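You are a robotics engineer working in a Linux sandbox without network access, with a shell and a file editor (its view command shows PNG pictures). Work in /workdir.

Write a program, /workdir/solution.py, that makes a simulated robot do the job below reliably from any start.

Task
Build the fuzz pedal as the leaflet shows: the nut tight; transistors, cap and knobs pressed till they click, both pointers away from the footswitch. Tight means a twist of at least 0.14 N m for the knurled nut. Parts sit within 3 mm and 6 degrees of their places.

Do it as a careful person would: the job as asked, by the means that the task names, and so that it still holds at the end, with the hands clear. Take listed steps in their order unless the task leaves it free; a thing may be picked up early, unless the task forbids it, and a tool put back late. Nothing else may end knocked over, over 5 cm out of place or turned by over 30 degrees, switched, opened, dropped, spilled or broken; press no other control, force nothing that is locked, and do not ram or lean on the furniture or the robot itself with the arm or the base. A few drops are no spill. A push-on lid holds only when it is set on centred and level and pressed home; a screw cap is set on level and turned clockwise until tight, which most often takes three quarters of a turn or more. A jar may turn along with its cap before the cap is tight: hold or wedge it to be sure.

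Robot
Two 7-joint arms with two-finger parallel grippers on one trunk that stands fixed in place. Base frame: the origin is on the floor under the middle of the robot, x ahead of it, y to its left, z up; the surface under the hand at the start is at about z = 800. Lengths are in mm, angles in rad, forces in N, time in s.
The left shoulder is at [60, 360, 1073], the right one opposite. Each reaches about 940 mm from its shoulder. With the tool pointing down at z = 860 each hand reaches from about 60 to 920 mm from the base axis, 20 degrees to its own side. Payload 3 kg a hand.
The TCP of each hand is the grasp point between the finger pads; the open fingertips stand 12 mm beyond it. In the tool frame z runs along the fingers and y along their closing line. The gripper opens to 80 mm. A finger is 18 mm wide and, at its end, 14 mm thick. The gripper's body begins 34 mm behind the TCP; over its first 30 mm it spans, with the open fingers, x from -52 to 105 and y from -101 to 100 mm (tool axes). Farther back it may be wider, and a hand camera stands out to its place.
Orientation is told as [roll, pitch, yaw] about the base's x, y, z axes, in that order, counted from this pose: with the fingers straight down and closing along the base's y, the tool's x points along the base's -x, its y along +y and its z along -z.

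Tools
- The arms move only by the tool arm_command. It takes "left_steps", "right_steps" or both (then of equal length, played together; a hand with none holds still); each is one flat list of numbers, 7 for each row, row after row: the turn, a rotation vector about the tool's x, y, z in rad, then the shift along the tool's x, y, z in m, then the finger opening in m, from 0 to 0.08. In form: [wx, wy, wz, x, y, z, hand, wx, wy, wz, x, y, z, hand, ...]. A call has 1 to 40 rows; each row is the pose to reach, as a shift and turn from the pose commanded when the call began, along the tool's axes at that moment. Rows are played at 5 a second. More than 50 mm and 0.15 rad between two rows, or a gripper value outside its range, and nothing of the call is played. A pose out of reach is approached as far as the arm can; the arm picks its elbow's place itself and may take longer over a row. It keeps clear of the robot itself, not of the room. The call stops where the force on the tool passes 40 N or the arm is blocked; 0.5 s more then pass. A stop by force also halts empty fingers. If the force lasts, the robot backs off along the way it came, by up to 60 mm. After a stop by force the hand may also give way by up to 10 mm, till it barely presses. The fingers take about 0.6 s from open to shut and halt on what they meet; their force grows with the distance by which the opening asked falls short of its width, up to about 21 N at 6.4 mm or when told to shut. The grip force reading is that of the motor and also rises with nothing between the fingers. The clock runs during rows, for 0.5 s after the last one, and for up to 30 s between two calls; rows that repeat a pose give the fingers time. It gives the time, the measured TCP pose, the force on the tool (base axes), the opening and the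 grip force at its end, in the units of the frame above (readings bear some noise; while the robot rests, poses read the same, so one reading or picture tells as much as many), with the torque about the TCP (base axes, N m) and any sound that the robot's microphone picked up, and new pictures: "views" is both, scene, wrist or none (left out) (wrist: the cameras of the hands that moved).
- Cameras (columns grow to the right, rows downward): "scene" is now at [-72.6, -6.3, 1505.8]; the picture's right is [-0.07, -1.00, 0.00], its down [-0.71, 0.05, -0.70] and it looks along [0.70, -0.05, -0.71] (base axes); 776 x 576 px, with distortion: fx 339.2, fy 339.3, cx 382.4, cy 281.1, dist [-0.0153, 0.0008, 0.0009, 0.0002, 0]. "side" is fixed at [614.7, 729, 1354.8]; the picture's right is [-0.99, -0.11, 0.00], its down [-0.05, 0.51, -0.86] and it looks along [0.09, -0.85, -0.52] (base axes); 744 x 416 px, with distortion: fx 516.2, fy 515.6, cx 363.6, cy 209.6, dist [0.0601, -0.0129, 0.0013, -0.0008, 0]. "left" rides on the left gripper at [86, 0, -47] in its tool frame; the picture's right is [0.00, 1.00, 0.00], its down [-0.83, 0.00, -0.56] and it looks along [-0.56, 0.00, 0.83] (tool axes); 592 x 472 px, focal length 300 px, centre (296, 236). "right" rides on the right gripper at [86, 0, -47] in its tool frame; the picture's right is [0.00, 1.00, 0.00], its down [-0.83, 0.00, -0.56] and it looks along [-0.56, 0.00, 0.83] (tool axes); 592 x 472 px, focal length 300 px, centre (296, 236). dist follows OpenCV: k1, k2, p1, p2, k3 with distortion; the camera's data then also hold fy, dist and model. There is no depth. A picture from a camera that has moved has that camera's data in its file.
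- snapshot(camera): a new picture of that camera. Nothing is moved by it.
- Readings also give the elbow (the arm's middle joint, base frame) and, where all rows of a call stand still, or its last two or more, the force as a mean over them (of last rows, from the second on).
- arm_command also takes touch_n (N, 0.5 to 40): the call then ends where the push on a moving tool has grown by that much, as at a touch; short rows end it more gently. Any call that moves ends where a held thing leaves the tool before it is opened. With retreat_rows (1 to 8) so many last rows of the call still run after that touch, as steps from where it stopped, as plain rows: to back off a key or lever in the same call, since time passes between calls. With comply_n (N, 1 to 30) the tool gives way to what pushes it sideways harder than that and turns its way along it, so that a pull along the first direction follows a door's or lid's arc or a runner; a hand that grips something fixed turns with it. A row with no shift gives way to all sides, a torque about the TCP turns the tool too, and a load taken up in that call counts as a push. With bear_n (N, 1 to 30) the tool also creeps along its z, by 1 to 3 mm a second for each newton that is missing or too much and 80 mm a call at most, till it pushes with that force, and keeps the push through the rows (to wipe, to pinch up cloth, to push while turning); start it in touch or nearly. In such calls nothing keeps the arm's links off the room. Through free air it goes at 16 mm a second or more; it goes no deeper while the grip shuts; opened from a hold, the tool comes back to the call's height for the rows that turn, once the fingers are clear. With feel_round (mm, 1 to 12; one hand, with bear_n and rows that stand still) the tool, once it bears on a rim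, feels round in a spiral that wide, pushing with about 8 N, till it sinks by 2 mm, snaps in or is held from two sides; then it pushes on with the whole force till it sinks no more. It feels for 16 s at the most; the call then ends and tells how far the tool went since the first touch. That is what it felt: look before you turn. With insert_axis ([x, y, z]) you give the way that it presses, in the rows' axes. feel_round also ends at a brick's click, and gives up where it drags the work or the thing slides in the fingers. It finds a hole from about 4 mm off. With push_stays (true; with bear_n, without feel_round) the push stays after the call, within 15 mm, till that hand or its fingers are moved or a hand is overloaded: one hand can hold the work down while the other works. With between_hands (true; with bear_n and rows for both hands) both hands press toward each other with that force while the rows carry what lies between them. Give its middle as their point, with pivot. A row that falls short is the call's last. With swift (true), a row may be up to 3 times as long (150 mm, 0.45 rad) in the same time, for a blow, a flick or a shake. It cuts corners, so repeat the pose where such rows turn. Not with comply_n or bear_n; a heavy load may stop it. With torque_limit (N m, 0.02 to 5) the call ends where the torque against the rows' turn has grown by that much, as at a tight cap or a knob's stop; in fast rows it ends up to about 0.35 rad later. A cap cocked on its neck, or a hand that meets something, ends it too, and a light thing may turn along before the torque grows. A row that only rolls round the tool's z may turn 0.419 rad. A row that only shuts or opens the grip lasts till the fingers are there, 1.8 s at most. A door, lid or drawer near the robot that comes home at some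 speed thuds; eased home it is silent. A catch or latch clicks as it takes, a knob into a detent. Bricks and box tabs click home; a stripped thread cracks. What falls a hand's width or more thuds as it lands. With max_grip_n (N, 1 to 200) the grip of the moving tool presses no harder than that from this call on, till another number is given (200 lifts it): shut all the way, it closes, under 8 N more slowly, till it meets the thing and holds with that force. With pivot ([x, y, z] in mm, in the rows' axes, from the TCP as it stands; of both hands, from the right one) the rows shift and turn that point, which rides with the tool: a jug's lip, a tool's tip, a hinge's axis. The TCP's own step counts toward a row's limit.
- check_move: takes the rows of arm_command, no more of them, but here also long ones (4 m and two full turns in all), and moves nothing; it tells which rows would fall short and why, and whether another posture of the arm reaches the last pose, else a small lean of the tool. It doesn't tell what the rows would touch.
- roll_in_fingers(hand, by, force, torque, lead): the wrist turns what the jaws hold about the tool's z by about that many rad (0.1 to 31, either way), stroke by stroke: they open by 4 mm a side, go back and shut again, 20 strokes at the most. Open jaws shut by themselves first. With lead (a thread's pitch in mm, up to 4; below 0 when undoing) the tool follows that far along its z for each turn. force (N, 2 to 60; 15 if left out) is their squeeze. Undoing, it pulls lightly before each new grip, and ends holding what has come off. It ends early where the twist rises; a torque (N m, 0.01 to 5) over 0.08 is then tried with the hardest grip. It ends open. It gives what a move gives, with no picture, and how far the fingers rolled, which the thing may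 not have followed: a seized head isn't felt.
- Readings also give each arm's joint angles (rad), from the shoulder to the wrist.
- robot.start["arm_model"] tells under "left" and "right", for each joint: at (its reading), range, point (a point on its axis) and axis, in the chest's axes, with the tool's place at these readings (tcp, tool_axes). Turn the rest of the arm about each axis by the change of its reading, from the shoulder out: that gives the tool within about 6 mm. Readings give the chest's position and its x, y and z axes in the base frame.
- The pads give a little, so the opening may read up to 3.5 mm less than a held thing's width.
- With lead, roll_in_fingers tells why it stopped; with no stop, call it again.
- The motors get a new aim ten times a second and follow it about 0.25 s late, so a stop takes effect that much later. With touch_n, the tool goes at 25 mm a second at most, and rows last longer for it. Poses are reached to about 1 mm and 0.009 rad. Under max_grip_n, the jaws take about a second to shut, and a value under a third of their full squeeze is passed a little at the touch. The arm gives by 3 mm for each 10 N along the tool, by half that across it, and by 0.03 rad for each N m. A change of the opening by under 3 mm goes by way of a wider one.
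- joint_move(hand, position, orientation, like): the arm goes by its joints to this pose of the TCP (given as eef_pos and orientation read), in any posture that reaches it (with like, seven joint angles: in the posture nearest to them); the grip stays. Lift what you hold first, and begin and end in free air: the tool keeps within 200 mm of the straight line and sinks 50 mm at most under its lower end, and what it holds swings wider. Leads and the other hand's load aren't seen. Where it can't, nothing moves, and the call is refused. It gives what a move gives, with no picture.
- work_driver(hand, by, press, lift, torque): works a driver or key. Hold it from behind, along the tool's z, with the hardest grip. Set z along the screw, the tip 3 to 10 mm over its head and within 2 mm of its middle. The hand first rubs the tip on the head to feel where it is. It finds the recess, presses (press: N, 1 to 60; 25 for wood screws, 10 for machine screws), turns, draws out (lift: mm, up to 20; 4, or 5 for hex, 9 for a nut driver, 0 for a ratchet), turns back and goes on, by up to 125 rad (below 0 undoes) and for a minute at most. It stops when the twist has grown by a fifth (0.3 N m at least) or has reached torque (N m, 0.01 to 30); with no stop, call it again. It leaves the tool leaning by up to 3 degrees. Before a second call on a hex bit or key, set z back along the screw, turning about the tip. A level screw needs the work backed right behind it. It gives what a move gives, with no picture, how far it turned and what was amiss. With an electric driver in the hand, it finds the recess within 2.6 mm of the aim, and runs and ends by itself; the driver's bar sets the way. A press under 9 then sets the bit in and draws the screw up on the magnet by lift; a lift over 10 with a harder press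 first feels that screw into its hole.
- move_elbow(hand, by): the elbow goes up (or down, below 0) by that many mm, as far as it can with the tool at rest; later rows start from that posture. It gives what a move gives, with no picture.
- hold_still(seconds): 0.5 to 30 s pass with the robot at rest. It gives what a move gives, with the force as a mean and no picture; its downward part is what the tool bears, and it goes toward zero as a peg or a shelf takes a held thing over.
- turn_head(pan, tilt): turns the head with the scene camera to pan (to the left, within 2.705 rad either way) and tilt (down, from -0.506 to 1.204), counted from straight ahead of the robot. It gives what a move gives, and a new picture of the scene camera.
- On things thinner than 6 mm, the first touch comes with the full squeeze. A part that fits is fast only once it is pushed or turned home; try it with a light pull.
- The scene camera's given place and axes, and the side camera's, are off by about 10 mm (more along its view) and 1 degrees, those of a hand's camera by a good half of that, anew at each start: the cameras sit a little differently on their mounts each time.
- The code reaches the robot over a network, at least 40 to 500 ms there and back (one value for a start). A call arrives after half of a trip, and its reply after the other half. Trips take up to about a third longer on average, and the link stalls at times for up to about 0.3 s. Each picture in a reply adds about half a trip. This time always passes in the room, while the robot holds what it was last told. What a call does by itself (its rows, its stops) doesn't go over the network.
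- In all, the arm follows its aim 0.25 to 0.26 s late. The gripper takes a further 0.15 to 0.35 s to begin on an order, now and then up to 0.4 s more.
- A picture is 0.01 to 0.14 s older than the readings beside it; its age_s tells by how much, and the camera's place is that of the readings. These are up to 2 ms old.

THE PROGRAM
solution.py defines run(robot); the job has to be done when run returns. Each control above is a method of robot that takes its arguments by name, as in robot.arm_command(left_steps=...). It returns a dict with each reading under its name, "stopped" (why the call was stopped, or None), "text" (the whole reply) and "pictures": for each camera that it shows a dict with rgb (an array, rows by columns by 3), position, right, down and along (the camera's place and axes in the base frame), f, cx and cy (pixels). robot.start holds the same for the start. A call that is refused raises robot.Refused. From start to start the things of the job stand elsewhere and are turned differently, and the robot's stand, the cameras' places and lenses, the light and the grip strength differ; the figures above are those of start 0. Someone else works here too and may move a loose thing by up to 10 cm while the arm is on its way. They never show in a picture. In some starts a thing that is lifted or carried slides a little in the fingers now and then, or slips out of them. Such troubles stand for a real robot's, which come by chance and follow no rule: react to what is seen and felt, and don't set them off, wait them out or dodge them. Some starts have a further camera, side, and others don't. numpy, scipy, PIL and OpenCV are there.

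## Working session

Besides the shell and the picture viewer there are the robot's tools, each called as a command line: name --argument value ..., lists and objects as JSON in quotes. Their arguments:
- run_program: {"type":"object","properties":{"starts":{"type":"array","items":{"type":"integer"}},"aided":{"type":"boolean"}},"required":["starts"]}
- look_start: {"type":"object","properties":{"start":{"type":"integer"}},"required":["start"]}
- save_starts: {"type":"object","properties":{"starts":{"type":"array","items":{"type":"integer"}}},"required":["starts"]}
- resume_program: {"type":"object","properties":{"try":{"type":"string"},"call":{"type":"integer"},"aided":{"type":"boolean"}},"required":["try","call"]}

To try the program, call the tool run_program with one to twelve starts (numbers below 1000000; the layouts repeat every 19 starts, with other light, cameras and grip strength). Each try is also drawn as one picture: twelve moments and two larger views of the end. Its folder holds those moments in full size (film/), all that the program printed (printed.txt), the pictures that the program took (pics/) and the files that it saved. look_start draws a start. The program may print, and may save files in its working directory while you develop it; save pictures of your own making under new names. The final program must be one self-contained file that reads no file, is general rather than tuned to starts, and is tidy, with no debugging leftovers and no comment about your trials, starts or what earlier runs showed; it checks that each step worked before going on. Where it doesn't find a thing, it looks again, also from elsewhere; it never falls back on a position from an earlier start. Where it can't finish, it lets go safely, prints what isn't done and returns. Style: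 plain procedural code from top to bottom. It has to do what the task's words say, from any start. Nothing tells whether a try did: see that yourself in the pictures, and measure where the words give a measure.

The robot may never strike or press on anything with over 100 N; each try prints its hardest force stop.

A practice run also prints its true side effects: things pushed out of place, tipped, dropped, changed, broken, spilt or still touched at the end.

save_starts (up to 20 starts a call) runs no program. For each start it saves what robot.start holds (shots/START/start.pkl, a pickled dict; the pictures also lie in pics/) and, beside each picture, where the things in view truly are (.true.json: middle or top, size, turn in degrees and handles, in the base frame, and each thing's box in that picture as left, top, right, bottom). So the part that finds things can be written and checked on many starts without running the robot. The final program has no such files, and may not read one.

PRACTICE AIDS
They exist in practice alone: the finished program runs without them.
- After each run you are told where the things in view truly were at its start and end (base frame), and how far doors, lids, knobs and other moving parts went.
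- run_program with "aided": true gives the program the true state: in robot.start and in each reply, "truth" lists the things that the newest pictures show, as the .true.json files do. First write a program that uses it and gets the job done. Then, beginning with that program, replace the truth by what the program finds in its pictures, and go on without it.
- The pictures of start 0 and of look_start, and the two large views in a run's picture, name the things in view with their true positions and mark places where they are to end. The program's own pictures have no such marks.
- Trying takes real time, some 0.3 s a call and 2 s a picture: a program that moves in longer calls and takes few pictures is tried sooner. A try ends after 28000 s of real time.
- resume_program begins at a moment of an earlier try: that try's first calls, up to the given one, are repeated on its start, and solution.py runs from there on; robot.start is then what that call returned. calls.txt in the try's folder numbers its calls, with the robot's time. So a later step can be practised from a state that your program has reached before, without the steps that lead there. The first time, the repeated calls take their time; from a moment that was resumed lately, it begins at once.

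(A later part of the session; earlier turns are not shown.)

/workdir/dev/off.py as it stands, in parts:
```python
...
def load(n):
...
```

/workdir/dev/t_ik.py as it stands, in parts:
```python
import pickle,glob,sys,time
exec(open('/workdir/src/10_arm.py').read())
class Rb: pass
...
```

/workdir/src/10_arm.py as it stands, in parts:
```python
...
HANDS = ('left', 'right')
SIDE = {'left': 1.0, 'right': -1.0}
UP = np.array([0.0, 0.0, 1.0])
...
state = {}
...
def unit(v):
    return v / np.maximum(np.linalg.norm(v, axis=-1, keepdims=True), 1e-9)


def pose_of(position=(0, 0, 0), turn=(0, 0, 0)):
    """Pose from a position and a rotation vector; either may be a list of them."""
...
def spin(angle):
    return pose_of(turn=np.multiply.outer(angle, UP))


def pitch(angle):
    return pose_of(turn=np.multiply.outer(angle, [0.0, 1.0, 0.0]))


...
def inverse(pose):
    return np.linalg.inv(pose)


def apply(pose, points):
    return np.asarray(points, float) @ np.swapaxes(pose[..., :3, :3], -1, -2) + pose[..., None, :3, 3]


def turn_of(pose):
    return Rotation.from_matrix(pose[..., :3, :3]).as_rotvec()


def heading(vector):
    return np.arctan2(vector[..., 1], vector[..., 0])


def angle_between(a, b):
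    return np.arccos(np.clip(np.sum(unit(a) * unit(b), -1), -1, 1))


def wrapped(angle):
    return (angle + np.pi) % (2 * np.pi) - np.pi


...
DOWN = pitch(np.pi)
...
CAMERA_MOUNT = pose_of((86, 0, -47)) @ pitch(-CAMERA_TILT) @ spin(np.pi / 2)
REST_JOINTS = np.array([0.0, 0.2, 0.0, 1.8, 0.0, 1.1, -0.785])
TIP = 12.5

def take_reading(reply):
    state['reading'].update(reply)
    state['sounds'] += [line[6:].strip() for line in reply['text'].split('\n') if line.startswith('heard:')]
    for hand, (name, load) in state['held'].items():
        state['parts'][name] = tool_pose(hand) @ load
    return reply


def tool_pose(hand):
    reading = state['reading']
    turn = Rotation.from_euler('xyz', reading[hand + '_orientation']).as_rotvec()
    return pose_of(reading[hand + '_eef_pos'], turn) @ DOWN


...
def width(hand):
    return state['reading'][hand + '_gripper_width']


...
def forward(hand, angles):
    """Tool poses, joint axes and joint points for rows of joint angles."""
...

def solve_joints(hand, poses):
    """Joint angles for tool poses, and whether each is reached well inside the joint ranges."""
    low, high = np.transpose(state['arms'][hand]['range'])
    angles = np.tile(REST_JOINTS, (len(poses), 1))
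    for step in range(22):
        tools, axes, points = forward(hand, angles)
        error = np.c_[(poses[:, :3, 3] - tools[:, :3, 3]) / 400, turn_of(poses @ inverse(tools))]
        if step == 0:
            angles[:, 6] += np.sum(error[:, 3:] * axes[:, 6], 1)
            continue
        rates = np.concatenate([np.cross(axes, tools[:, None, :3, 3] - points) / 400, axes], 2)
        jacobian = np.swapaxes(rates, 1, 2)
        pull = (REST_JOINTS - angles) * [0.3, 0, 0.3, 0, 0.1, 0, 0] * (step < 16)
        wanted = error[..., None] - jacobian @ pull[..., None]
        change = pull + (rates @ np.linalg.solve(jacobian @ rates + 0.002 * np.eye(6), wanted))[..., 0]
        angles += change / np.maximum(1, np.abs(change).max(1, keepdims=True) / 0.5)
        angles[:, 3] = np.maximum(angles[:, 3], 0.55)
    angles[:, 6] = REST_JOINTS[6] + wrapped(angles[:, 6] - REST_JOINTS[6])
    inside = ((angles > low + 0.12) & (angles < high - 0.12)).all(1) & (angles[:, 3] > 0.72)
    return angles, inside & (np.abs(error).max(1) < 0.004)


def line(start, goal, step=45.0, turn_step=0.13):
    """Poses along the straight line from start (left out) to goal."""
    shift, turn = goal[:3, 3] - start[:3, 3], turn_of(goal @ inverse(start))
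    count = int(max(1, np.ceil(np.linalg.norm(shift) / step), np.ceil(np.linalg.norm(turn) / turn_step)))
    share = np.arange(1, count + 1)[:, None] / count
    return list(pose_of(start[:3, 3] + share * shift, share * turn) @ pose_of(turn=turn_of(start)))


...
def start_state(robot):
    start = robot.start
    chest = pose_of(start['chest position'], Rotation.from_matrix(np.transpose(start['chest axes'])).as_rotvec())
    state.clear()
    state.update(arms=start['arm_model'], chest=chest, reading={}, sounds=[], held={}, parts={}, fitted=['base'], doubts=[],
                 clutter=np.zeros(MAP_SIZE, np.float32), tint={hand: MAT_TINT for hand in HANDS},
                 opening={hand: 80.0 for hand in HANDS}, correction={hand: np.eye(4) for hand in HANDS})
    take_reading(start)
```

```bash
cd /workdir; cat src/60_find.py src/65_track.py
```

```text
# ---------------------------------------------------------------- finding the parts

def ground_under(points):
    local = np.abs(apply(inverse(state['parts']['mat']), points))
    return np.where((local[..., 0] < 100) & (local[..., 1] < 260), MAT_Z, TABLE_Z)


def colour_spots(name, views, centre, extent, count):
    """The places (and turns) round the centre where the pictures show a patch of the part's colour and size."""
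    model = shape_of(name)
    commonest = max(set(model['colours']), key=list(model['colours']).count)
    colours = {'mat': ['teal'], 'battery': ['black', 'yellow', 'cream']}.get(name, [commonest])
    length, breadth, height = model['size']
    step = float(np.clip(min(length, breadth) / 12, 1.5, 5))
    grid = np.stack(np.meshgrid(*[np.arange(-half, half, step) for half in extent], [0.0], indexing='ij'), -1)[:, :, 0] + centre
    lift = {'mat': 0, 'base': 8, 'board': 10, 'cover': 30}.get(name, 0.6 * height)
    grid[..., 2] = MAT_Z if name == 'mat' else ndimage.uniform_filter(ground_under(grid), int(16 / step)) + lift
    total, seen = np.zeros((2,) + grid.shape[:2], np.float32)
    for view in views:
        pixels = project(view, grid)
        free = (sample(open_pixels(view), pixels)[..., 0] > 250) * (250 / np.linalg.norm(grid - camera(view)[:3, 3], axis=2)) ** 3
        total += free * np.max([likeness(sample(view['rgb'], pixels), view['hand'], colour) for colour in colours], 0)
        seen += free
    yaws = np.arange(0, np.pi, np.pi / 24) if max(length, breadth) > 30 else np.zeros(1)
    half = int((np.hypot(length, breadth) / 2 + 10) / step)
    offsets = np.stack(np.meshgrid(*[np.arange(-half, half + 1) * step] * 2, [0.0], indexing='ij'), -1)[:, :, 0]
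    scores = []
    for yaw in yaws:
        local = np.abs(apply(spin(-yaw), offsets))
        outside = np.maximum(local[..., 0] - length / 2, local[..., 1] - breadth / 2) if len(yaws) > 1 \
            else np.linalg.norm(local, axis=2) - breadth / 2
        inside, ring = outside < 0, (outside > 3) & (outside < 10)
        scores.append(cv2.filter2D(total / (seen + 0.3), -1, np.float32(inside / inside.sum() - ring / ring.sum())))
    best = np.max(scores, 0)
    for other, pose in state['parts'].items():
        if other not in (name, 'mat'):
            local = np.abs(apply(inverse(pose), grid) - shape_of(other)['middle'])[..., :2]
            best[(local < shape_of(other)['size'][:2] / 2 + 2).all(2)] = 0
    spots = []
    while len(spots) < count and best.max() > 0.06:
        at = np.unravel_index(np.argmax(best), best.shape)
        spots.append((pose_of(grid[at]) @ spin(yaws[np.argmax(np.array(scores)[:, at[0], at[1]])]), best[at]))
        best[np.linalg.norm(grid - grid[at], axis=2) < max(0.8 * breadth, 14)] = 0
    return spots


def find_mat(views):
    """Finds the work board by its blue-green mat, and takes that colour as each camera's reference."""
    for spot, _ in colour_spots('mat', views, np.array([700.0, 0, 0]), (350, 600), 1):
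        pose = spot @ spin(np.pi * (spot[0, 0] < 0))
        pose = refine('mat', pose, views, (8, 5, 3, 2, 1), SLIDING)
        points = apply(pose, box_points((-80, 80), (-240, 240), (0, 0), 12))
        for hand in HANDS:
            colours = np.vstack([sample(view['rgb'], project(view, points))[in_sight(view, points, 'mat')]
                                 for view in views if view['hand'] == hand])
            state['tint'][hand] = np.median(tones(colours[likeness(colours, hand, 'teal') > 0.3]), 0)
        state['parts']['mat'] = pose


def edge_and_colour_maps(view, name, centre, radius, blur):
    """A patch of the picture as maps of edge direction and of each of the part's colours; blank where it is hidden."""
    eye = camera(view)
    distance = np.linalg.norm(centre - eye[:3, 3])
    aim = unit(centre - eye[:3, 3])
    across = unit(np.cross(eye[:3, 1], aim))
    axes = np.array([across, np.cross(aim, across)])
    steps = np.arange(-radius, radius, 0.6 * blur)
    points = centre + steps[None, :, None] * axes[0] + steps[:, None, None] * axes[1]
    softened = cv2.GaussianBlur(view['rgb'], (0, 0), max(0.3 * blur * view['lens'][0, 0] / distance, 0.3))
    rgb = sample(softened, project(view, points)).astype(np.float32)
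    coarse = points[::3, ::3] - eye[:3, 3]
    coarse = eye[:3, 3] + coarse * np.minimum((centre[2] - eye[2, 3]) / coarse[..., 2:], 1)
    shown = cv2.resize(np.float32(in_sight(view, coarse.reshape(-1, 3), name)).reshape(coarse.shape[:2]), rgb.shape[:2])
    dx, dy = cv2.Sobel(rgb, -1, 1, 0, scale=0.25), cv2.Sobel(rgb, -1, 0, 1, scale=0.25)
    strength = (dx * dx + dy * dy).sum(2) + (4 + 0.12 * rgb.mean(2)) ** 2
    maps = {'edge': np.dstack([(dy * dy - dx * dx).sum(2) / strength, -2 * (dx * dy).sum(2) / strength])}
    maps.update({colour: likeness(rgb, view['hand'], colour)[..., None] - 0.3 for colour in set(shape_of(name)['colours'])})
    maps = {key: cv2.GaussianBlur(np.float32(image * shown[..., None]), (0, 0), 1.0) for key, image in maps.items()}

    def pixels(places):
        rays = places - eye[:3, 3]
        return np.float32((rays @ axes.T * distance / (rays @ aim)[:, None] + radius) / (0.6 * blur))
    return maps, pixels


def search(name, poses, shifts, views, blur):
    """The poses, each moved by the shift that suits the pictures best, the best first."""
    model = shape_of(name)
    centre = middle_of(name, poses).mean(0) + shifts.mean(0)
    radius = np.linalg.norm(model['size']) / 2 + np.linalg.norm(shifts - shifts.mean(0), axis=1).max() + 6
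    scores = np.zeros((len(poses), len(shifts)))
    for view in views:
        maps, pixels = edge_and_colour_maps(view, name, centre, radius, blur)
        moves = (pixels(centre + shifts) - pixels(centre[None]))[:, None]
        for score, pose in zip(scores, poses):
            points, pieces, lengths = outline(model, eye_in(pose, view))
            spots = pixels(apply(pose, points))
            angles = 2 * heading(pixels(apply(pose, points + pieces)) - spots)
            weights = np.float32(np.c_[np.cos(angles), np.sin(angles)] * lengths[:, None])
            score += sample(maps['edge'], spots + moves).reshape(len(shifts), -1) @ weights.ravel()
            points, colours, areas = surface(model, eye_in(pose, view))
            for colour in set(colours):
                these = colours == colour
                found = sample(maps[colour], pixels(apply(pose, points[these])) + moves)[..., 0]
                score += found @ areas[these] / (2 * model['spacing'])
    return (pose_of(shifts[scores.argmax(1)]) @ poses)[np.argsort(-scores.max(1))]


def resting_turns(name, yaw):
    """The ways in which the part may lie."""
    around = np.arange(24) * np.pi / 12
    if name in ('base', 'board', 'cover'):
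        return spin(yaw + np.add.outer([0, np.pi], [-0.14, -0.07, 0, 0.07, 0.14]).ravel())
    if name == 'battery':
        tilts = pose_of(turn=[(roll, nod, 0) for roll, nod in ((0, 0), (0.4, 0), (-0.4, 0), (0, 0.4), (0, -0.4),
                                                               (np.pi / 2, 0), (-np.pi / 2, 0), (np.pi, 0))])
        return (spin(around)[:, None] @ tilts).reshape(-1, 4, 4)
    tilts = pitch(np.array([0.4, 0.75, np.pi / 2] if name == 'nut' else [0.4, 0.75, 1.65, 2.5]))
    tilted = (spin(around)[:, None] @ tilts).reshape(-1, 4, 4)
    return np.concatenate([spin(around if 'knob' in name else around[:1]), tilted] + [DOWN[None]] * (name != 'nut'))


def grid_of(xs, ys, zs):
    return np.array(list(itertools.product(xs, ys, zs)), float)


def levelled(name, pose, views):
    """The fit of a part that stands level: on the ground, if it is near it."""
    level = pose_of(middle_of(name, pose)) @ spin(heading(pose[:3, 0])) @ pose_of(-shape_of(name)['middle'])
    gap = level[2, 3] - ground_under(level[None, :3, 3])[0]
    if abs(gap) < 2:
        return refine(name, raised(level, -gap), views, spreads=SLIDING)
    return refine(name, level, views, spreads=(99, 99, 99, 1e-4, 1e-4, 9))


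def best_fit(name, poses, views, guesses):
    """Fits the guesses, the first few poses that differ from each other, and the first of each tilt.

    Returns the best fit and its agreement with the pictures."""
    axes = slice(2, 3) if shape_of(name)['size'].max() < 30 else slice(0, 3)
    fits, tilts = [], []
    while len(poses):
        fits.append(refine(name, poses[0], views, (4, 2.5, 1.5, 1, 0.7)))
        tilts.append(tilt_of(poses[0]))
        poses = poses[np.abs(poses - poses[0])[:, :3, axes].max((1, 2)) > 0.28]
        if len(fits) >= 3:
            poses = poses[np.abs(np.subtract.outer(tilt_of(poses), tilts)).min(1) > 0.5]
    fits += [refine(name, pose, views, (4, 2.5, 1.5, 1, 0.7)) for pose in guesses]
    marks = [agreement(name, pose, views) for pose in fits]
    pose, mark = max(zip(fits, marks), key=lambda fit: fit[1][2])
    if tilt_of(pose) < 0.2:
        level = levelled(name, pose, views)
        level_mark = agreement(name, level, views)
        if level_mark[0] > mark[0] - 0.1:
            return level, level_mark
    return pose, mark


def fit_at(name, spot, views, *guesses):
    """The part's pose near a spot on the bench or at a guessed pose, and how well the pictures bear it out."""
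    model = shape_of(name)
    centre = spot[:3, 3]
    blur = float(np.clip(model['size'].max() / 15, 1.2, 2.5))
    poses = resting_turns(name, heading(spot[:3, 0])) @ pose_of(-model['middle'])
    grounds = ground_under(centre + ring_points(model['size'].max() / 2, 0, 12))
    lowest = apply(poses, model['corners'])[..., 2].min(1)
    poses = pose_of(np.c_[np.tile(centre[:2], (len(poses), 1)), grounds.min() - lowest]) @ poses
    offsets = np.arange(-5, 6) * blur
    lifts = np.arange(0, np.ptp(grounds) + (10 if name in ('board', 'battery') else 4), 2.9)
    return best_fit(name, search(name, poses, grid_of(offsets, offsets, lifts), views[::2], blur), views, guesses)


def best_views(name, centre, views, count=5):
    """The nearest pictures that show the place freely."""
    points = centre + ring_points(shape_of(name)['size'].max() / 2.5, 0, 8)
    costs = [np.linalg.norm(camera(view)[:3, 3] - centre) / (in_sight(view, points, name).mean() ** 2 + 0.01) for view in views]
    return [views[i] for i in np.argsort(costs)[:count]]


# ---------------------------------------------------------------- keeping track of the parts

# In the leaflet's order: what each part sits on, its pose there, how much higher it rests before it is
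# pressed or screwed home, and the height above that from which it has to be well centred.
SEATS = {'board': ('base', pose_of((BOARD_X, 0, 13.6)), 0, 10),
         'transistor 1': ('board', pose_of((SOCKET_X, PAIR_Y[0], 3)), 2.3, 4.5),
         'transistor 2': ('board', pose_of((SOCKET_X, PAIR_Y[1], 3)), 2.3, 4.5),
         'battery': ('base', pose_of((CRADLE_X, -0.3, 7.9)) @ spin(np.pi / 2), 0, 8),
         'cover': ('base', pose_of((0, 0, 7.9)), 0, 18),
         'nut': ('base', pose_of((SWITCH_X, 0, 42)), 6, 7),
         'cap': ('base', pose_of((SWITCH_X, 0, 60)), 1, 9),
         'cream knob': ('board', pose_of((POT_X, PAIR_Y[0], 30.2)), 1, 11),
         'blue knob': ('board', pose_of((POT_X, PAIR_Y[1], 30.2)), 1, 11)}
ANY_TURN = ('transistor 1', 'transistor 2', 'nut', 'cap')
SEARCH_ORDER = ('base', 'cover', 'board', 'blue knob', 'cream knob', 'nut', 'cap', 'battery', 'transistor 1', 'transistor 2')
STATIONS = ((-30, -130, 0), (130, -130, 0), (130, 170, 0), (-30, 170, 0))
PLAY = (1, 1, 0.1, 0.003, 0.003, 0.03)


def seat_of(name):
    """Where the part rests when it is set on, before any pressing or screwing."""
    host, pose, loose, _ = SEATS[name]
    return state['parts'][host] @ raised(pose, loose)


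def find(name, views):
    """Searches the bench in these pictures for a part. Places where a close look has failed count less."""
    state['parts'].pop(name, None)
    best = 0.45
    found = None
    for spot, _ in colour_spots(name, views, apply(state['parts']['mat'], [(50, 0, 0)])[0], (220, 420), 8):
        pose, marks = fit_at(name, spot, best_views(name, spot[:3, 3], views))
        doubts = sum(shape is shape_of(name) and np.linalg.norm(place - middle_of(name, pose)) < 12 for shape, place in state['doubts'])
        score = min(marks[0], 0.3 + marks[1]) - 0.12 * doubts
        log('   spot', name, middle_of(name, pose).round(), int(np.degrees(tilt_of(pose))), np.round(marks, 2))  #DBG
        if score > best:
            best, found = score, pose
        if best > 0.68:
            break
    if found is not None:
        state['parts'][name] = found


def survey(robot, earlier=()):
    """Looks over the whole bench and finds all parts that aren't fitted yet.

    Earlier pairs of the same scene serve to calibrate the cameras and to complete the map."""
    pairs = list(earlier)
    for station in apply(state['parts']['mat'], STATIONS):
        pairs += look(robot, station, 235)
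    views = sum(pairs, [])
    if earlier:
        calibrate(views)
        state['clutter'][:] = 0
        for view in views:
            view.pop('layer', None)
    wanted = [name for name in SEARCH_ORDER if name not in state['fitted'] or name not in state['parts']]
    for name in wanted:
        state['parts'].pop(name, None)
    for name in wanted:
        find(name, views)
    note_clutter(pairs)
    dump('survey', pairs=pairs)  #DBG


def locate(robot, name):
    """Looks closely at a loose part, after a new survey if it is missing. Tells whether it is where it was thought to be."""
    if name not in state['parts']:
        survey(robot)
    if name not in state['parts']:
        return False
    known, centre = state['parts'][name], middle_of(name)
    pairs = look(robot, centre, 115 + 0.35 * shape_of(name)['size'].max(), name)
    views = sum(pairs, [])
    if len(pairs) < 2:
        return False
    pose, marks = fit_at(name, pose_of(centre) @ spin(heading(known[:3, 0])), views, known)
    log(' locate', name, middle_of(name, pose).round(1), 'tilt', int(np.degrees(tilt_of(pose))), 'yaw', round(np.degrees(heading(pose[:3, 0])), 1), np.round(marks, 2), 'off', (middle_of(name, pose) - centre).round(1), truth(name))  #DBG
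    dump('locate', name=name, pairs=pairs, pose=pose)  #DBG
    if marks[0] < 0.42 or marks[1] < 0.25:
        state['doubts'].append((shape_of(name), centre))
        del state['parts'][name]
        return False
    state['parts'][name] = pose
    note_clutter(pairs, centre)
    return True


def track_assembly(views):
    """The pose of the pedal's most visible part in these pictures, as a shift from its known pose, and how well they show it."""
    anchor = 'cover' if 'cover' in state['fitted'] else 'base'
    pose = refine(anchor, state['parts'][anchor], views, (6, 4, 2.5, 1.5, 1, 0.7), SLIDING)
    return pose @ inverse(state['parts'][anchor]), agreement(anchor, pose, views)[0]


def inspect_assembly(robot, name=None):
    """Renews the poses of all fitted parts from a close look, and tells whether the named part sits in its place."""
    target = middle_of('base') if name is None else (middle_of('base') + middle_of(name)) / 2
    views = sum(look(robot, target, 150, name), [])
    shift, share = track_assembly(views)
    for other in state['fitted']:
        state['parts'][other] = shift @ state['parts'][other]
    for other in state['fitted']:
        state['parts'][other] = refine(other, state['parts'][other], views, spreads=PLAY)
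    update_heights()
    log(' assembly', round(share, 2), state['parts']['base'][:3, 3].round(1), round(np.degrees(heading(state['parts']['base'][:3, 0])), 1), truth('base'))  #DBG
    if name is None:
        return share > 0.4
    pose = state['parts'][name] = refine(name, state['parts'][name], views, (4, 2.5, 1.5, 1, 0.7))
    update_heights()
    marks = agreement(name, pose, views)
    offset = inverse(seat_of(name)) @ pose
    turn = tilt_of(offset) / 2 if name in ANY_TURN else np.linalg.norm(turn_of(offset))
    log(' inspect', name, offset[:3, 3].round(1), np.degrees(turn_of(offset)).round(1), np.round(marks, 2), truth(name))  #DBG
    dump('inspect', name=name, views=views, pose=pose)  #DBG
    return marks[0] > 0.4 and np.linalg.norm(offset[:2, 3]) < 2 and offset[2, 3] < 1.5 and turn < 0.09
```

```bash
cd /workdir; cat src/70_grasp.py; cat dev/t_why.py; cat dev/t_plan.py; cat dev/off.py
```

```text
# ---------------------------------------------------------------- planning grasps

def patch(xs, zs):
    return grid_of(np.linspace(*xs, 2 + int(np.ptp(xs))), [0], np.linspace(*zs, 2 + int(2 * np.ptp(zs))))


def grip(uses, span, sides, xs, zs, avoid=None, frame=np.eye(4)):
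    """A way to hold a part: the pads close along the frame's y, from one of so many sides, on the patch xs by zs,
    and keep off the patch to avoid. Lists the tool's poses in the frame, at all leans, and how poor the hold is in each."""
    leans, across, along = grid_of(np.arange(-18, 18) * np.pi / 18, (0, -2, 2, -4, 4, -6.5, 6.5), np.arange(1.0, 14)).T
    poses = pose_of((np.mean(xs), 0, np.mean(zs))) @ pitch(leans) @ DOWN @ pose_of(np.c_[-across, 0 * across, -along])

    def covered(points, margin):
        x, _, z = np.moveaxis(apply(inverse(poses), points), -1, 0)
        return ((np.abs(x) < 9 + margin) & (z > -4.5 - margin) & (z < TIP + margin)).mean(1)
    share = covered(patch(xs, zs), -1)
    keep = (share > 0.33) & (covered(patch(*avoid), 1) == 0 if avoid else True)
    return {'uses': uses, 'span': span, 'sides': sides, 'frame': frame, 'poses': poses[keep], 'leans': leans[keep],
            'costs': (1.5 * (1 - share) ** 2 + 0.3 * (1 - share) + 0.03 * np.abs(across) + 0.01 * np.abs(along - 5))[keep]}


def end_grip(height, radius):
    frame = pose_of((0, 0, height / 2), (np.pi / 2, 0, 0))
    return grip(['rest'], height, 2, (-radius, radius), (-radius, radius), frame=frame)


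BOTH_USES = ['seat', 'rest']
GRIPS = {'board': [grip(BOTH_USES, 48.2, 2, (-6, 6), (-1.5, 2.5))],
         'cover': [grip(BOTH_USES, 58.2, 2, (-7, 7), (17, 32))],
         'battery': [grip(BOTH_USES, 48.3, 2, (-7.5, 7.5), (4, 12), frame=pose_of((0.35, 0, 0)) @ spin(np.pi / 2)),
                     grip(['rest'], 25.6, 2, (-7.5, 7.5), (3, 13))],
         'transistor': [grip(BOTH_USES, 9.2, 24, (0, 0), (8, 16), ((-3.5, 3.5), (5.6, 6.4))),
                        grip(['pass', 'rest'], 4.2, 24, (0, 0), (1, 3.5), ((-30, 30), (5.6, 7))), end_grip(16, 1.5)],
         'nut': [grip(BOTH_USES, 21.5, 24, (0, 0), (1.5, 9)), end_grip(9.6, 7)],
         'cap': [grip(BOTH_USES, 22, 24, (0, 0), (1.5, 9)), end_grip(12.7, 5)],
         'knob': [grip(BOTH_USES, 19.8, 24, (0, 0), (5, 16), ((-6, 6), (0, 3))), end_grip(16.8, 6)]}


def grips_of(name):
    return next(grips for kind, grips in GRIPS.items() if kind in name)


def lean_of(poses):
    return angle_between(poses[..., :3, 2], -UP)


def backed(poses, distance):
    """The poses drawn back upward, square to the closing line, so that the pads slide past what is between them."""
    closing = poses[..., :3, 1]
    return pose_of(distance * unit(UP - closing * closing[..., 2:])) @ poses


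def cramped(poses, span):
    return room_under(apply(poses, finger_points(span, span + 6)), state['wide']) < -3


def pose_costs(hand, poses, span):
    """How ill each pose suits a hand with its fingers round so wide a part; infinite where it touches or can't be reached."""
    live = np.flatnonzero((lean_of(poses) < 1.0) & (np.abs(poses[:, 2, 1]) < 0.4))
    for back in (0, 25):
        live = live[hand_room(backed(poses[live], back), span, span + 6) > 0.8]
    costs = np.full(len(poses), np.inf)
    if len(live):
        angles, good = usable(hand, poses[live])
        strain = 0.6 * np.maximum(1.1 - angles[:, 3], 0) + 0.3 * np.maximum(np.abs(angles[:, 6] - REST_JOINTS[6]) - 2.2, 0)
        costs[live[good]] = (strain + 0.35 * cramped(poses[live], span))[good]
    return costs


def free_spots(name):
    """The two roomiest places on the mat, not too far away."""
    room = cv2.distanceTransform(np.uint8(np.abs(state['near'] - MAT_Z) < 2), cv2.DIST_L2, 5)
    spots = apply(state['parts']['mat'], grid_of(np.arange(-70, 71, 10), np.arange(-200, 231, 10), [0]))
    worth = np.minimum(room[cells(spots)], shape_of(name)['size'].max() / 2 + 40) - 0.03 * np.linalg.norm(spots - (550, 0, MAT_Z), axis=1)
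    first = spots[np.argmax(worth)]
    return np.array([first, spots[np.argmax(worth - 99 * (np.linalg.norm(spots - first, axis=1) < 80))]])


def landing_leans(name, loads):
    """For each pose in the hand: the tool's best lean for setting the part down, and how poorly it lands then.

    A transistor is laid on its side, all else stood upright."""
    leans = np.linspace(-0.44, 0.84, 17)
    tilts = tilt_of(pitch(leans)[:, None] @ DOWN @ loads)
    costs = 1.5 * (tilts - 1.67 * ('transistor' in name)) ** 2 + 0.3 * leans[:, None] ** 2
    return leans[costs.argmin(0)], costs.min(0)


def holding_costs(name, use, loads):
    """How ill each pose in the hand suits the use, wherever the part is to go."""
    corners = apply(loads, shape_of(name)['corners'][::3 if len(shape_of(name)['corners']) > 200 else 1])
    in_palm = ((corners[..., 2] < -30) & (corners[..., 0] > -55) & (corners[..., 0] < 22)).any(1)
    lean = np.arctan2(loads[:, 0, 2], -loads[:, 2, 2])
    if use == 'seat':
        costs = np.where(np.abs(lean) < 0.7, 2 * lean ** 2, np.inf) + ('knob' in name) * 5 * np.maximum(-lean - 0.1, 0)
    elif use == 'pass':
        costs = np.where(np.abs(np.abs(lean) - 1.9) < 0.5, 2.0, np.inf)
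    else:
        costs = 3.5 + landing_leans(name, loads)[1]
    return np.where(in_palm, np.inf, costs)


def placings(hand, name, use, loads, span):
    """For each pose in the hand: tool poses that put the part on its seat or on a free spot, and their costs."""
    if use == 'seat':
        turns = spin(np.arange(24) * np.pi / 12 if name in ANY_TURN else np.zeros(1))
        tools = seat_of(name) @ turns @ inverse(loads)[:, None]
        extra = 0
    else:
        leaning = pitch(landing_leans(name, loads)[0]) @ DOWN
        placed = apply(leaning @ loads, shape_of(name)['corners'])
        lowest = np.minimum(placed[..., 2].min(1), apply(leaning, finger_points(span, span + 6))[..., 2].min(1) - 1)
        leaning = pose_of(-np.c_[placed[..., :2].mean(1), lowest]) @ leaning
        tools = (pose_of(free_spots(name))[:, None] @ spin(np.arange(12) * np.pi / 6)).reshape(-1, 4, 4) @ leaning[:, None]
        extra = 0.3 * (placed[..., 2].min(1) - lowest)[:, None] + 0.1 * (np.arange(24) >= 12)
    return tools, extra + pose_costs(hand, tools.reshape(-1, 4, 4), span).reshape(tools.shape[:2])


def taking_grasp(hand, name):
    """The best grasp for a hand that takes a transistor over and then seats it, with its camera away from the giver."""
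    can = grips_of(name)[0]
    options = [np.argmin(can['costs'] + 99 * (np.abs(can['leans'] + lean) > 0.05)) for lean in np.arange(4) * np.pi / 18]
    grasps = can['poses'][options]
    costs = placings(hand, name, 'seat', inverse(grasps), can['span'])[1].min(1) + [0.05, 0, 0.2, 0.5]
    return grasps[np.argmin(costs)], costs.min()


def plan_grasp(name):
    """The best way to take the part: to seat it, else to pass it to the other hand, else to set it down better."""
    update_heights(without=name)
    pose = state['parts'][name]
    best = {'cost': np.inf}
    for use, way in itertools.product(('seat', 'pass', 'rest'), grips_of(name)):
        if use not in way['uses']:
            continue
        turns = np.arange(way['sides']) * 2 * np.pi / way['sides'] + (way['sides'] > 2) * heading(pose[2, :3])
        grasps = way['frame'] @ spin(turns)[:, None] @ way['poses']
        bounds = way['costs'] + holding_costs(name, use, inverse(grasps[0])) + 1.2 * lean_of(pose @ grasps) ** 2
        bounds += 5 * (use == 'seat' and tilt_of(pose) > 0.2 and 'transistor' not in name)
        bounds[(lean_of(pose @ grasps) > 1.0) | (np.abs((pose @ grasps)[..., 2, 1]) > 0.4)] = np.inf
        order = np.argsort(bounds, None)
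        for first, hand in itertools.product(range(0, len(order), 300), HANDS):
            sides, kinds = np.unravel_index(order[first:first + 300], bounds.shape)
            if bounds[sides[0], kinds[0]] >= best['cost']:
                break
            costs = bounds[sides, kinds] + pose_costs(hand, pose @ grasps[sides, kinds], way['span'])
            good = np.argsort(costs)[:np.sum(costs < best['cost'])]
            if use == 'rest' or name in ANY_TURN:
                good = good[np.sort(np.unique(kinds[good], return_index=True)[1])][:25]
            if len(good):
                chosen = grasps[sides[good], kinds[good]]
                costs = costs[good] + (taking_grasp(other_hand(hand), name)[1] if use == 'pass'
                                       else placings(hand, name, use, inverse(chosen), way['span'])[1].min(1))
                if costs.min() < best['cost']:
                    grasp = chosen[np.argmin(costs)]
                    opening = way['span'] + (6 if cramped(pose @ grasp, way['span']) else 12)
                    best = {'cost': costs.min(), 'hand': hand, 'use': use, 'grasp': grasp, 'span': way['span'], 'opening': opening}
    update_heights()
    return best if 'hand' in best else None
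exec(open('/workdir/dev/off.py').read())
def why(hand,T,span):
    f=apply(T,finger_points(span,span+6)); b=apply(T,BODY_POINTS)
    rf=f[:,2]-state['near'][cells(f)]; rb=b[:,2]-state['wide'][cells(b)]
    q,ok=solve_joints(hand,T[None]); base=state['parts']['base']
    return f"{hand[0]} fing {rf.min():.1f} at {apply(inverse(base),[f[rf.argmin()]])[0].round()} body {rb.min():.1f} at {apply(inverse(base),[b[rb.argmin()]])[0].round()} ik {ok[0]} arm {arm_room(hand,q)[0]:.0f}"
def setup(n):
    d=load2(n) if n in NEW else load(n)
    state['parts'],state['tint'],state['clutter']=pickle.load(open(f'/workdir/dev/cache/sv{n}.pkl','rb')); update_heights(); return d
def show_map(H,out='/workdir/dev/m.png',s=3):
    i,j=cells(state['parts']['mat'][:3,3]); im=H[i-150:i+260,j-330:j+330][::-1,::-1]
    im=cv2.applyColorMap(np.uint8(np.clip((im-798)*4,0,255)),cv2.COLORMAP_TURBO); return cv2.resize(im,None,fx=s,fy=s,interpolation=0)[:,:,::-1]
if __name__=='__main__' and len(sys.argv)>1:
    setup(int(sys.argv[1])); tile([show_map(state['near'],s=2)],1)
    for name in SEATS:
        update_heights(without=name); way=grips_of(name)[0]
        k=np.argmin(way['costs']+9*np.abs(way['leans'])); G=way['frame']@way['poses'][k]
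        print(name,state['parts'][name][:3,3].round(1),G[:3,3].round(1)); print('  pick',why('left',state['parts'][name]@G,way['span'])); print('  seat',why('left',seat_of(name)@G,way['span']))
        state['parts'][name]=seat_of(name); state['fitted'].append(name)
exec(open('/workdir/dev/off.py').read())
log=lambda *a:None
for n in [int(a) for a in sys.argv[1:]]:
    d=load2(n) if n in NEW else load(n); c=f'/workdir/dev/cache/sv{n}.pkl'; t0=time.time()
    if not os.path.exists(c):
        state['parts']={}; find_mat(sum(d['high'],[])); pairs=d['high']+d['low']; views=sum(pairs,[])
        for name in SEARCH_ORDER: find(name,views)
        note_clutter(pairs); pickle.dump((state['parts'],state['tint'],state['clutter']),open(c,'wb'))
    state['parts'],state['tint'],state['clutter']=pickle.load(open(c,'rb')); update_heights()
    T=true_things(n); out=f'{n}(L{n%19}) {time.time()-t0:.0f}s'
    for name in SEATS:
        if name not in state['parts']: out+=f' | {name} MISSING'; continue
        e=min(np.linalg.norm(middle_of(name)-t['centre']) for t in T if KIND.get(t['name'],'#') in name)
        t0=time.time(); p=plan_grasp(name); dt=time.time()-t0; P=state['parts'][name]
        out+=f" | {name[:3]}{'(err %.0f)'%e if e>3 else ''}"+(f" t{np.degrees(tilt_of(P)):.0f}" if tilt_of(P)>.1 else '')
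        out+=(f" {p['use']} {p['hand'][0]} c{p['cost']:.1f} w{p['span']:.0f} l{np.degrees(lean_of(P@p['grasp'])):.0f}" if p else ' NONE')+(f' {dt:.0f}s' if dt>3 else '')
        state['parts'][name]=seat_of(name); state['fitted'].append(name)
    print(out,flush=True)
import pickle,glob,sys,time,json,os,re
log=print
def dump(*a,**k): pass
def truth(*a): return ''
for _f in sorted(glob.glob('/workdir/src/[0-8]*.py')): exec(compile(open(_f).read(),_f,'exec'))
class Rb: pass
def load(n):
    f=glob.glob(f'/workdir/runs/02[34]_start{n}/survey.pkl')[0]
    d=pickle.load(open(f,'rb')); r=Rb(); r.start=d['start']; start_state(r)
    d['low']=[p for p in d['low'] if len(p)==2]
    c=f'/workdir/dev/cache/cal{n}.pkl'
    if os.path.exists(c): state['correction']=pickle.load(open(c,'rb'))
    for p in d['high']+d['low']:
        for v in p:
            T=v['given']@inverse(CAMERA_MOUNT); v.setdefault('nearest',135)
            v.setdefault('fingers',[T@spin(a)@pose_of((0,v['opening']/2,0)) for a in (0,np.pi)])
    return d
def true_things(n):
    T={}
    for f in glob.glob(f'/workdir/shots/{n%19}/pics/*.true.json'):
        for x in json.load(open(f))['things']: T[(x['name'],tuple(x['centre']))]=x
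    return list(T.values())
ALL=[3,95,97,99,100,101,102,105,107,109,110,111,113]
def tile(ims,cols,out='/workdir/dev/m.png'):
    h=max(i.shape[0] for i in ims)+2;w=max(i.shape[1] for i in ims)+2
    W=np.zeros(((len(ims)+cols-1)//cols*h,cols*w,3),np.uint8)
    for k,i in enumerate(ims): W[k//cols*h:k//cols*h+i.shape[0],k%cols*w:k%cols*w+i.shape[1]]=i
    cv2.imwrite(out,W[:,:,::-1])
KIND={'pedal base':'base','fuzz circuit board':'board','pedal cover':'cover','nine volt battery':'battery','germanium transistor':'transistor','knurled nut':'nut','footswitch cap':'cap','pointer knob':'knob'}
def true_pose(t,kind):
    m=SHAPES[kind]; yaw=np.radians(t['yaw']+(0 if kind=='battery' else 90))
    P=pose_of(t['centre'])@spin(yaw+(np.pi if kind=='battery' else 0))@pose_of(-m['middle'])
    return P
def draw(v,model,pose,size=200,pad=1.5,edges=True):
    c=project(v,apply(pose,model['corners'])); mid=(c.min(0)+c.max(0))/2; r=np.ptp(c,axis=0).max()/2*pad; s=size/2/r
    M=np.array([[-s,0,size/2+s*mid[0]],[0,-s,size/2+s*mid[1]]])
    im=cv2.warpAffine(v['rgb'],M,(size,size),flags=cv2.INTER_CUBIC); im=(255*(im/255.)**0.8).astype(np.uint8)
    if edges:
        for p in project(v,apply(pose,outline(model,eye_in(pose,v))[0]))@M[:,:2].T+M[:,2]:
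            x,y=np.round(p).astype(int)
            if 0<=x<size and 0<=y<size: im[y:y+1+(s>3),x:x+1+(s>3)]=(255,0,255)
    return im
cv2.setNumThreads(1)
NEW=[116,120,126,128,132]
def load2(n):
    d=pickle.load(open(glob.glob(f'/workdir/runs/02[67]_start{n}/survey.pkl')[0],'rb')); r=Rb(); r.start=d['start']; start_state(r)
    state['correction']=d['correction']; c=f'/workdir/dev/cache/mat{n}.pkl'
    if not os.path.exists(c):
        find_mat(sum(d['high'],[])); pickle.dump((state['parts'],state['tint']),open(c,'wb'))
    state['parts'],state['tint']=pickle.load(open(c,'rb'))
    for t,_ in d['close']:
        if KIND[t['name']] in ('base','cover'): state['parts'][KIND[t['name']]]=true_pose(t,KIND[t['name']])
    return d
def name_of(t,pairs):
    k=KIND[t['name']]
    if k!='knob': return k
    v=pairs[0][0]; c=sample(v['rgb'],project(v,t['centre']+ring_points(4,2,12)))
    return 'blue knob' if likeness(c,v['hand'],'blue').mean()>0.3 else 'cream knob'
```

```bash
cd /workdir; cp -r src dev/src_ctx6
python3 - <<'E'
import pickle,numpy as np
s=pickle.load(open('shots/0/start.pkl','rb'))
for h in ('left','right'):
    m=s['arm_model'][h]
    for k in m: print(h,k,np.round(m[k],3).tolist())
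E
cat dev/main_x.py | head -60; ls runs | tail -30
```

```text
left at [-0.015, -0.267, 0.076, 2.287, 0.022, 1.121, 0.049]
left range [[-2.862, 2.862], [-1.728, 1.728], [-2.862, 2.862], [0.105, 3.037], [-2.862, 2.862], [-0.576, 3.124], [-3.648, 2.077]]
left point [[60.0, 360.0, 0.0], [60.0, 360.0, 0.0], [-23.2, 358.8, 304.8], [56.2, 353.7, 326.5], [437.3, 333.3, 233.8], [437.3, 333.3, 233.8], [525.2, 329.0, 126.8]]
left axis [[0.0, 0.0, -1.0], [-0.015, 1.0, 0.0], [0.263, 0.004, -0.965], [0.058, 0.998, 0.02], [-0.899, 0.044, 0.435], [0.049, 0.999, -0.0], [0.0, 0.0, 1.0]]

def run(robot):
    start_state(robot); set_heights(np.full(MAP_SIZE,960.)); h='right'
    travel(robot,'left',PARKED['left'])
    move(robot,h,pose_of((650,-100,1130))@DOWN)
    az=0.62; S=np.array([60,-360,0.]); d=np.array([np.cos(az),np.sin(az),0])
    R=spin(az)@pitch(-0.7)@spin(np.pi)@DOWN
    travel(robot,h,pose_of(S+800*d+[0,0,1000])@R)
    for r in (860,900,915,920,924,927,930,935,920,927):
        P=pose_of(S+r*d+[0,0,900])@R
        st=inverse(tool_pose(h))@P
        c=robot.check_move(right_steps=np.r_[turn_of(st),st[:3,3]/1000,0.08].tolist())['text']
        t=state['reading']['time_s']; s=move(robot,h,P,10); m1=miss(h,P); s2=settle(robot,h,P)
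        q,ok=solve_joints(h,P[None]); T,_,pts=forward(h,joints(h)[None]); Tq,_,pq=forward(h,q)
        print(r,s,s2,'miss',round(m1,1),round(miss(h,P),1),'dt',round(state['reading']['time_s']-t,1),'q',joints(h).round(2),'mine',q[0].round(2),'res',np.linalg.norm(Tq[0,:3,3]-P[:3,3]).round(1),'fk',(T[0,:3,3]-tool_pose(h)[:3,3]).round(1),'SW',np.linalg.norm(pts[0,5]-pts[0,1]).round(1),'|',c[:110].replace('\n',' '))
013_start0
014_start0
015_start0
016_start0
017_start0
018_start0
019_start0
020_start0
021_start0
022_start3
023_start3
024_start100
024_start101
024_start102
024_start105
024_start107
024_start109
024_start110
024_start111
024_start113
024_start95
024_start97
024_start99
026_start116
027_start120
027_start126
027_start128
027_start132
028_start0
029_start4Traceback (most recent call last):
  File "<stdin>", line 5, in <module>
    return _wrapfunc(a, 'round', decimals=decimals, out=out)
    return _wrapit(obj, method, *args, **kwds)
    result = getattr(arr, method)(*args, **kwds)
numpy._core._exceptions._UFuncOutputCastingError: Cannot cast ufunc 'multiply' output from dtype('float64') to dtype('bool') with casting rule 'same_kind'
```

```bash
cd /workdir; python3 - <<'E'
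import re
p='src/10_arm.py'; s=open(p).read()
a=s.index('def solve_joints'); b=s.index('def line(')
s=s[:a]+'''def shoulder(hand):
    return apply(state['chest'], state['arms'][hand]['point'])[1]


def solve_joints(hand, poses):
    """Joint angles for tool poses with the elbow up, and by how much each is out of reach (mm, or rad / 100)."""
    along = poses[:, :3, 2]
    forearm = flange = poses[:, :3, 3] - HAND_LENGTH * along - shoulder(hand)
    for _ in range(6):
        pivot = unit(np.cross(forearm, along))
        wrist = flange - WRIST_OFFSET * np.cross(along, pivot)
        reach = np.linalg.norm(wrist, axis=1)
        bend = np.arccos(np.clip((reach ** 2 - UPPER_ARM ** 2 - LOWER_ARM ** 2) / (2 * UPPER_ARM * LOWER_ARM), -1, 1))
        lean = angle_between(wrist, UP) - np.arctan2(LOWER_ARM * np.sin(bend), UPPER_ARM + LOWER_ARM * np.cos(bend))
        level = unit(wrist * [1, 1, 0])
        slope = (lean + bend + ELBOW_OFFSETS[1])[:, None]
        forearm = level * np.sin(slope) + UP * np.cos(slope)
    roll = twist(np.cross(along, pivot), -poses[:, :3, 0], -along)
    angles = np.c_[-heading(wrist), lean - ELBOW_OFFSETS[0], 0 * lean, bend + sum(ELBOW_OFFSETS), twist(np.cross(UP, level), pivot, -forearm),
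                   angle_between(forearm, along), MIDDLE_ROLL + wrapped(roll - MIDDLE_ROLL)]
    low, high = np.transpose(state['arms'][hand]['range'])
    beyond = np.c_[low + 0.15 - angles, angles + 0.15 - high, 0.25 - angles[:, 5]].max(1)
    return angles, np.maximum(100 * beyond, reach + 1.5 - UPPER_ARM - LOWER_ARM)


'''+s[b:]
s=s.replace("REST_JOINTS = np.array([0.0, 0.2, 0.0, 1.8, 0.0, 1.1, -0.785])\n","UPPER_ARM, LOWER_ARM, WRIST_OFFSET, HAND_LENGTH = 326.6, 392.8, 88.0, 207.0\nELBOW_OFFSETS = (0.2554, 0.2116)\nMIDDLE_ROLL = -0.785\n")
s=s.replace('''def wrapped(angle):''','''def twist(a, b, axis):
    """The angle from a to b about an axis that is square to both."""
    return np.arctan2(np.sum(np.cross(a, b) * axis, -1), np.sum(a * b, -1))


def wrapped(angle):''')
s=s.replace('''    for hand, (name, load) in state['held'].items():
        state['parts'][name] = tool_pose(hand) @ load
''','''    for hand, (name, load) in list(state['held'].items()):
        if width(hand) < 1.2:
            del state['held'][hand]
        else:
            state['parts'][name] = tool_pose(hand) @ load
''')
s=s.replace("fitted=['base'], doubts=[],","fitted=['base'], doubts=[],\n                 random=np.random.default_rng(0),")
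open(p,'w').write(s)
E
cat > dev/t_ik2.py <<'E'
exec(open('/workdir/dev/off.py').read())
d=load(3); rng=np.random.default_rng(1)
for h in HANDS:
    P=pose_of(rng.uniform((450,-300,815),(900,300,1100),(3000,3)))@spin(rng.uniform(-3.2,3.2,3000))@pitch(rng.uniform(-.9,.9,3000))@spin(rng.uniform(-3.2,3.2,3000))@DOWN
    t=time.time(); q,s=solve_joints(h,P); dt=time.time()-t
    T=forward(h,q)[0]; e=np.linalg.norm(T[:,:3,3]-P[:,:3,3],axis=1); r=np.linalg.norm(turn_of(T@inverse(P)),axis=1); ok=s<=0
    print(h,dt,ok.mean(),np.percentile(e[ok],[50,90,99,100]).round(2),np.percentile(r[ok],[50,90,99,100]).round(4), shoulder(h))
E
OMP_NUM_THREADS=1 python3 dev/t_ik2.py
```

```text
left 0.015176773071289062 0.504 [8.000e-02 4.000e-01 1.747e+01 1.762e+02] [1.000e-04 1.700e-03 7.860e-02 8.133e-01] [  59.8  359.9 1072.9]
right 0.01575779914855957 0.5086666666666667 [ 577.58 1053.16 1280.91 1331.67] [1.8121 2.8883 3.1126 3.1408] [  59.8 -360.1 1072.9]
```

```bash
cd /workdir; python3 - <<'E'
import pickle,numpy as np
s=pickle.load(open('shots/0/start.pkl','rb'))
m=s['arm_model']['right']
for k in ('at','range','point','axis','tcp','tool_axes'): print(k,np.round(m[k],3).tolist())
E
```

```text
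at [0.117, 0.154, 0.088, 1.761, -0.014, 1.227, 0.209]
range [[-2.862, 2.862], [-1.728, 1.728], [-2.862, 2.862], [0.105, 3.037], [-2.862, 2.862], [-0.576, 3.124], [-3.648, 2.077]]
point [[60.0, -360.0, 0.0], [60.0, -360.0, 0.0], [108.3, -354.3, 312.2], [188.1, -337.6, 299.6], [569.2, -257.9, 247.6], [569.2, -257.9, 247.6], [655.2, -239.7, 140.6]]
axis [[0.0, 0.0, 1.0], [-0.117, 0.993, 0.0], [0.153, 0.018, 0.988], [-0.203, 0.979, 0.014], [0.921, 0.196, -0.338], [-0.208, 0.978, 0.0], [0.0, 0.0, -1.0]]
tcp [655.2, -239.6, 40.6]
tool_axes [[-1.0, 0.0, 0.0], [0.0, 1.0, 0.0], [0.0, 0.0, -1.0]]
```

```bash
cd /workdir; python3 - <<'E'
p='src/10_arm.py'; s=open(p).read()
a=s.index('    roll = twist(np.cross(along, pivot)'); b=s.index("    low, high = np.transpose(state['arms'][hand]['range'])")
s=s[:a]+'''    swing, turn, roll = SIDE[hand] * np.array([-heading(wrist), twist(np.cross(UP, level), pivot, -forearm),
                                               twist(np.cross(along, pivot), -poses[:, :3, 0], -along)])
    angles = np.c_[swing, lean - ELBOW_OFFSETS[0], 0 * lean, bend + sum(ELBOW_OFFSETS), turn,
                   angle_between(forearm, along), MIDDLE_ROLL + wrapped(roll - MIDDLE_ROLL)]
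'''+s[b:]
s=s.replace("    for _ in range(6):\n        pivot","    for _ in range(12):\n        pivot")
open(p,'w').write(s)
E
cat >> dev/t_ik2.py <<'E'
    bad=ok&(e>2); print(bad.sum(), q[bad].round(2)[:8], s[bad].round()[:8])
E
OMP_NUM_THREADS=1 python3 dev/t_ik2.py
```

```text
left 0.0294189453125 0.5033333333333333 [8.000e-02 1.000e-01 2.200e+00 1.762e+02] [1.000e-04 2.000e-04 9.600e-03 8.133e-01] [  59.8  359.9 1072.9]
16 [[ 0.18  0.64  0.    1.71 -1.79  0.27 -2.19]
 [ 0.67  0.77  0.    1.56 -2.57  0.33  0.89]
 [ 0.35  0.85  0.    1.46  1.42  0.3   1.72]
 [ 0.4   0.83  0.    1.51 -1.27  0.29 -0.77]
 [ 0.74  0.86  0.    1.41  1.95  0.26  0.06]
 [ 0.54  0.42  0.    1.69 -1.9   0.25 -0.79]
 [ 0.97  1.21  0.    0.64  2.39  0.45 -1.65]
 [ 0.78  0.57  0.    1.43  2.5   0.29 -2.86]] [-2. -8. -5. -4. -1. -0. -1. -4.]
right 0.0301663875579834 0.5026666666666667 [1.2000e-01 1.4000e-01 3.5520e+01 1.5447e+02] [1.000e-04 2.000e-04 1.603e-01 7.054e-01] [  59.8 -360.1 1072.9]
19 [[ 0.62  0.86  0.    1.12  2.69  0.37 -0.42]
 [ 0.51  0.09  0.    2.22  1.67  0.28 -1.85]
 [ 0.59  0.58  0.    1.92  1.65  0.25 -1.37]
 [ 0.54  0.63  0.    1.73  2.36  0.31 -0.83]
 [ 0.87  0.96  0.    1.25  2.06  0.26 -1.4 ]
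 [ 0.31  0.74  0.    1.61 -2.65  0.3  -2.36]
 [ 0.56  0.95  0.    1.26  1.65  0.26 -0.02]
 [ 0.31  0.89  0.    1.34 -1.32  0.34 -2.93]] [-3. -3. -0. -6. -1. -5. -1. -9.]
```

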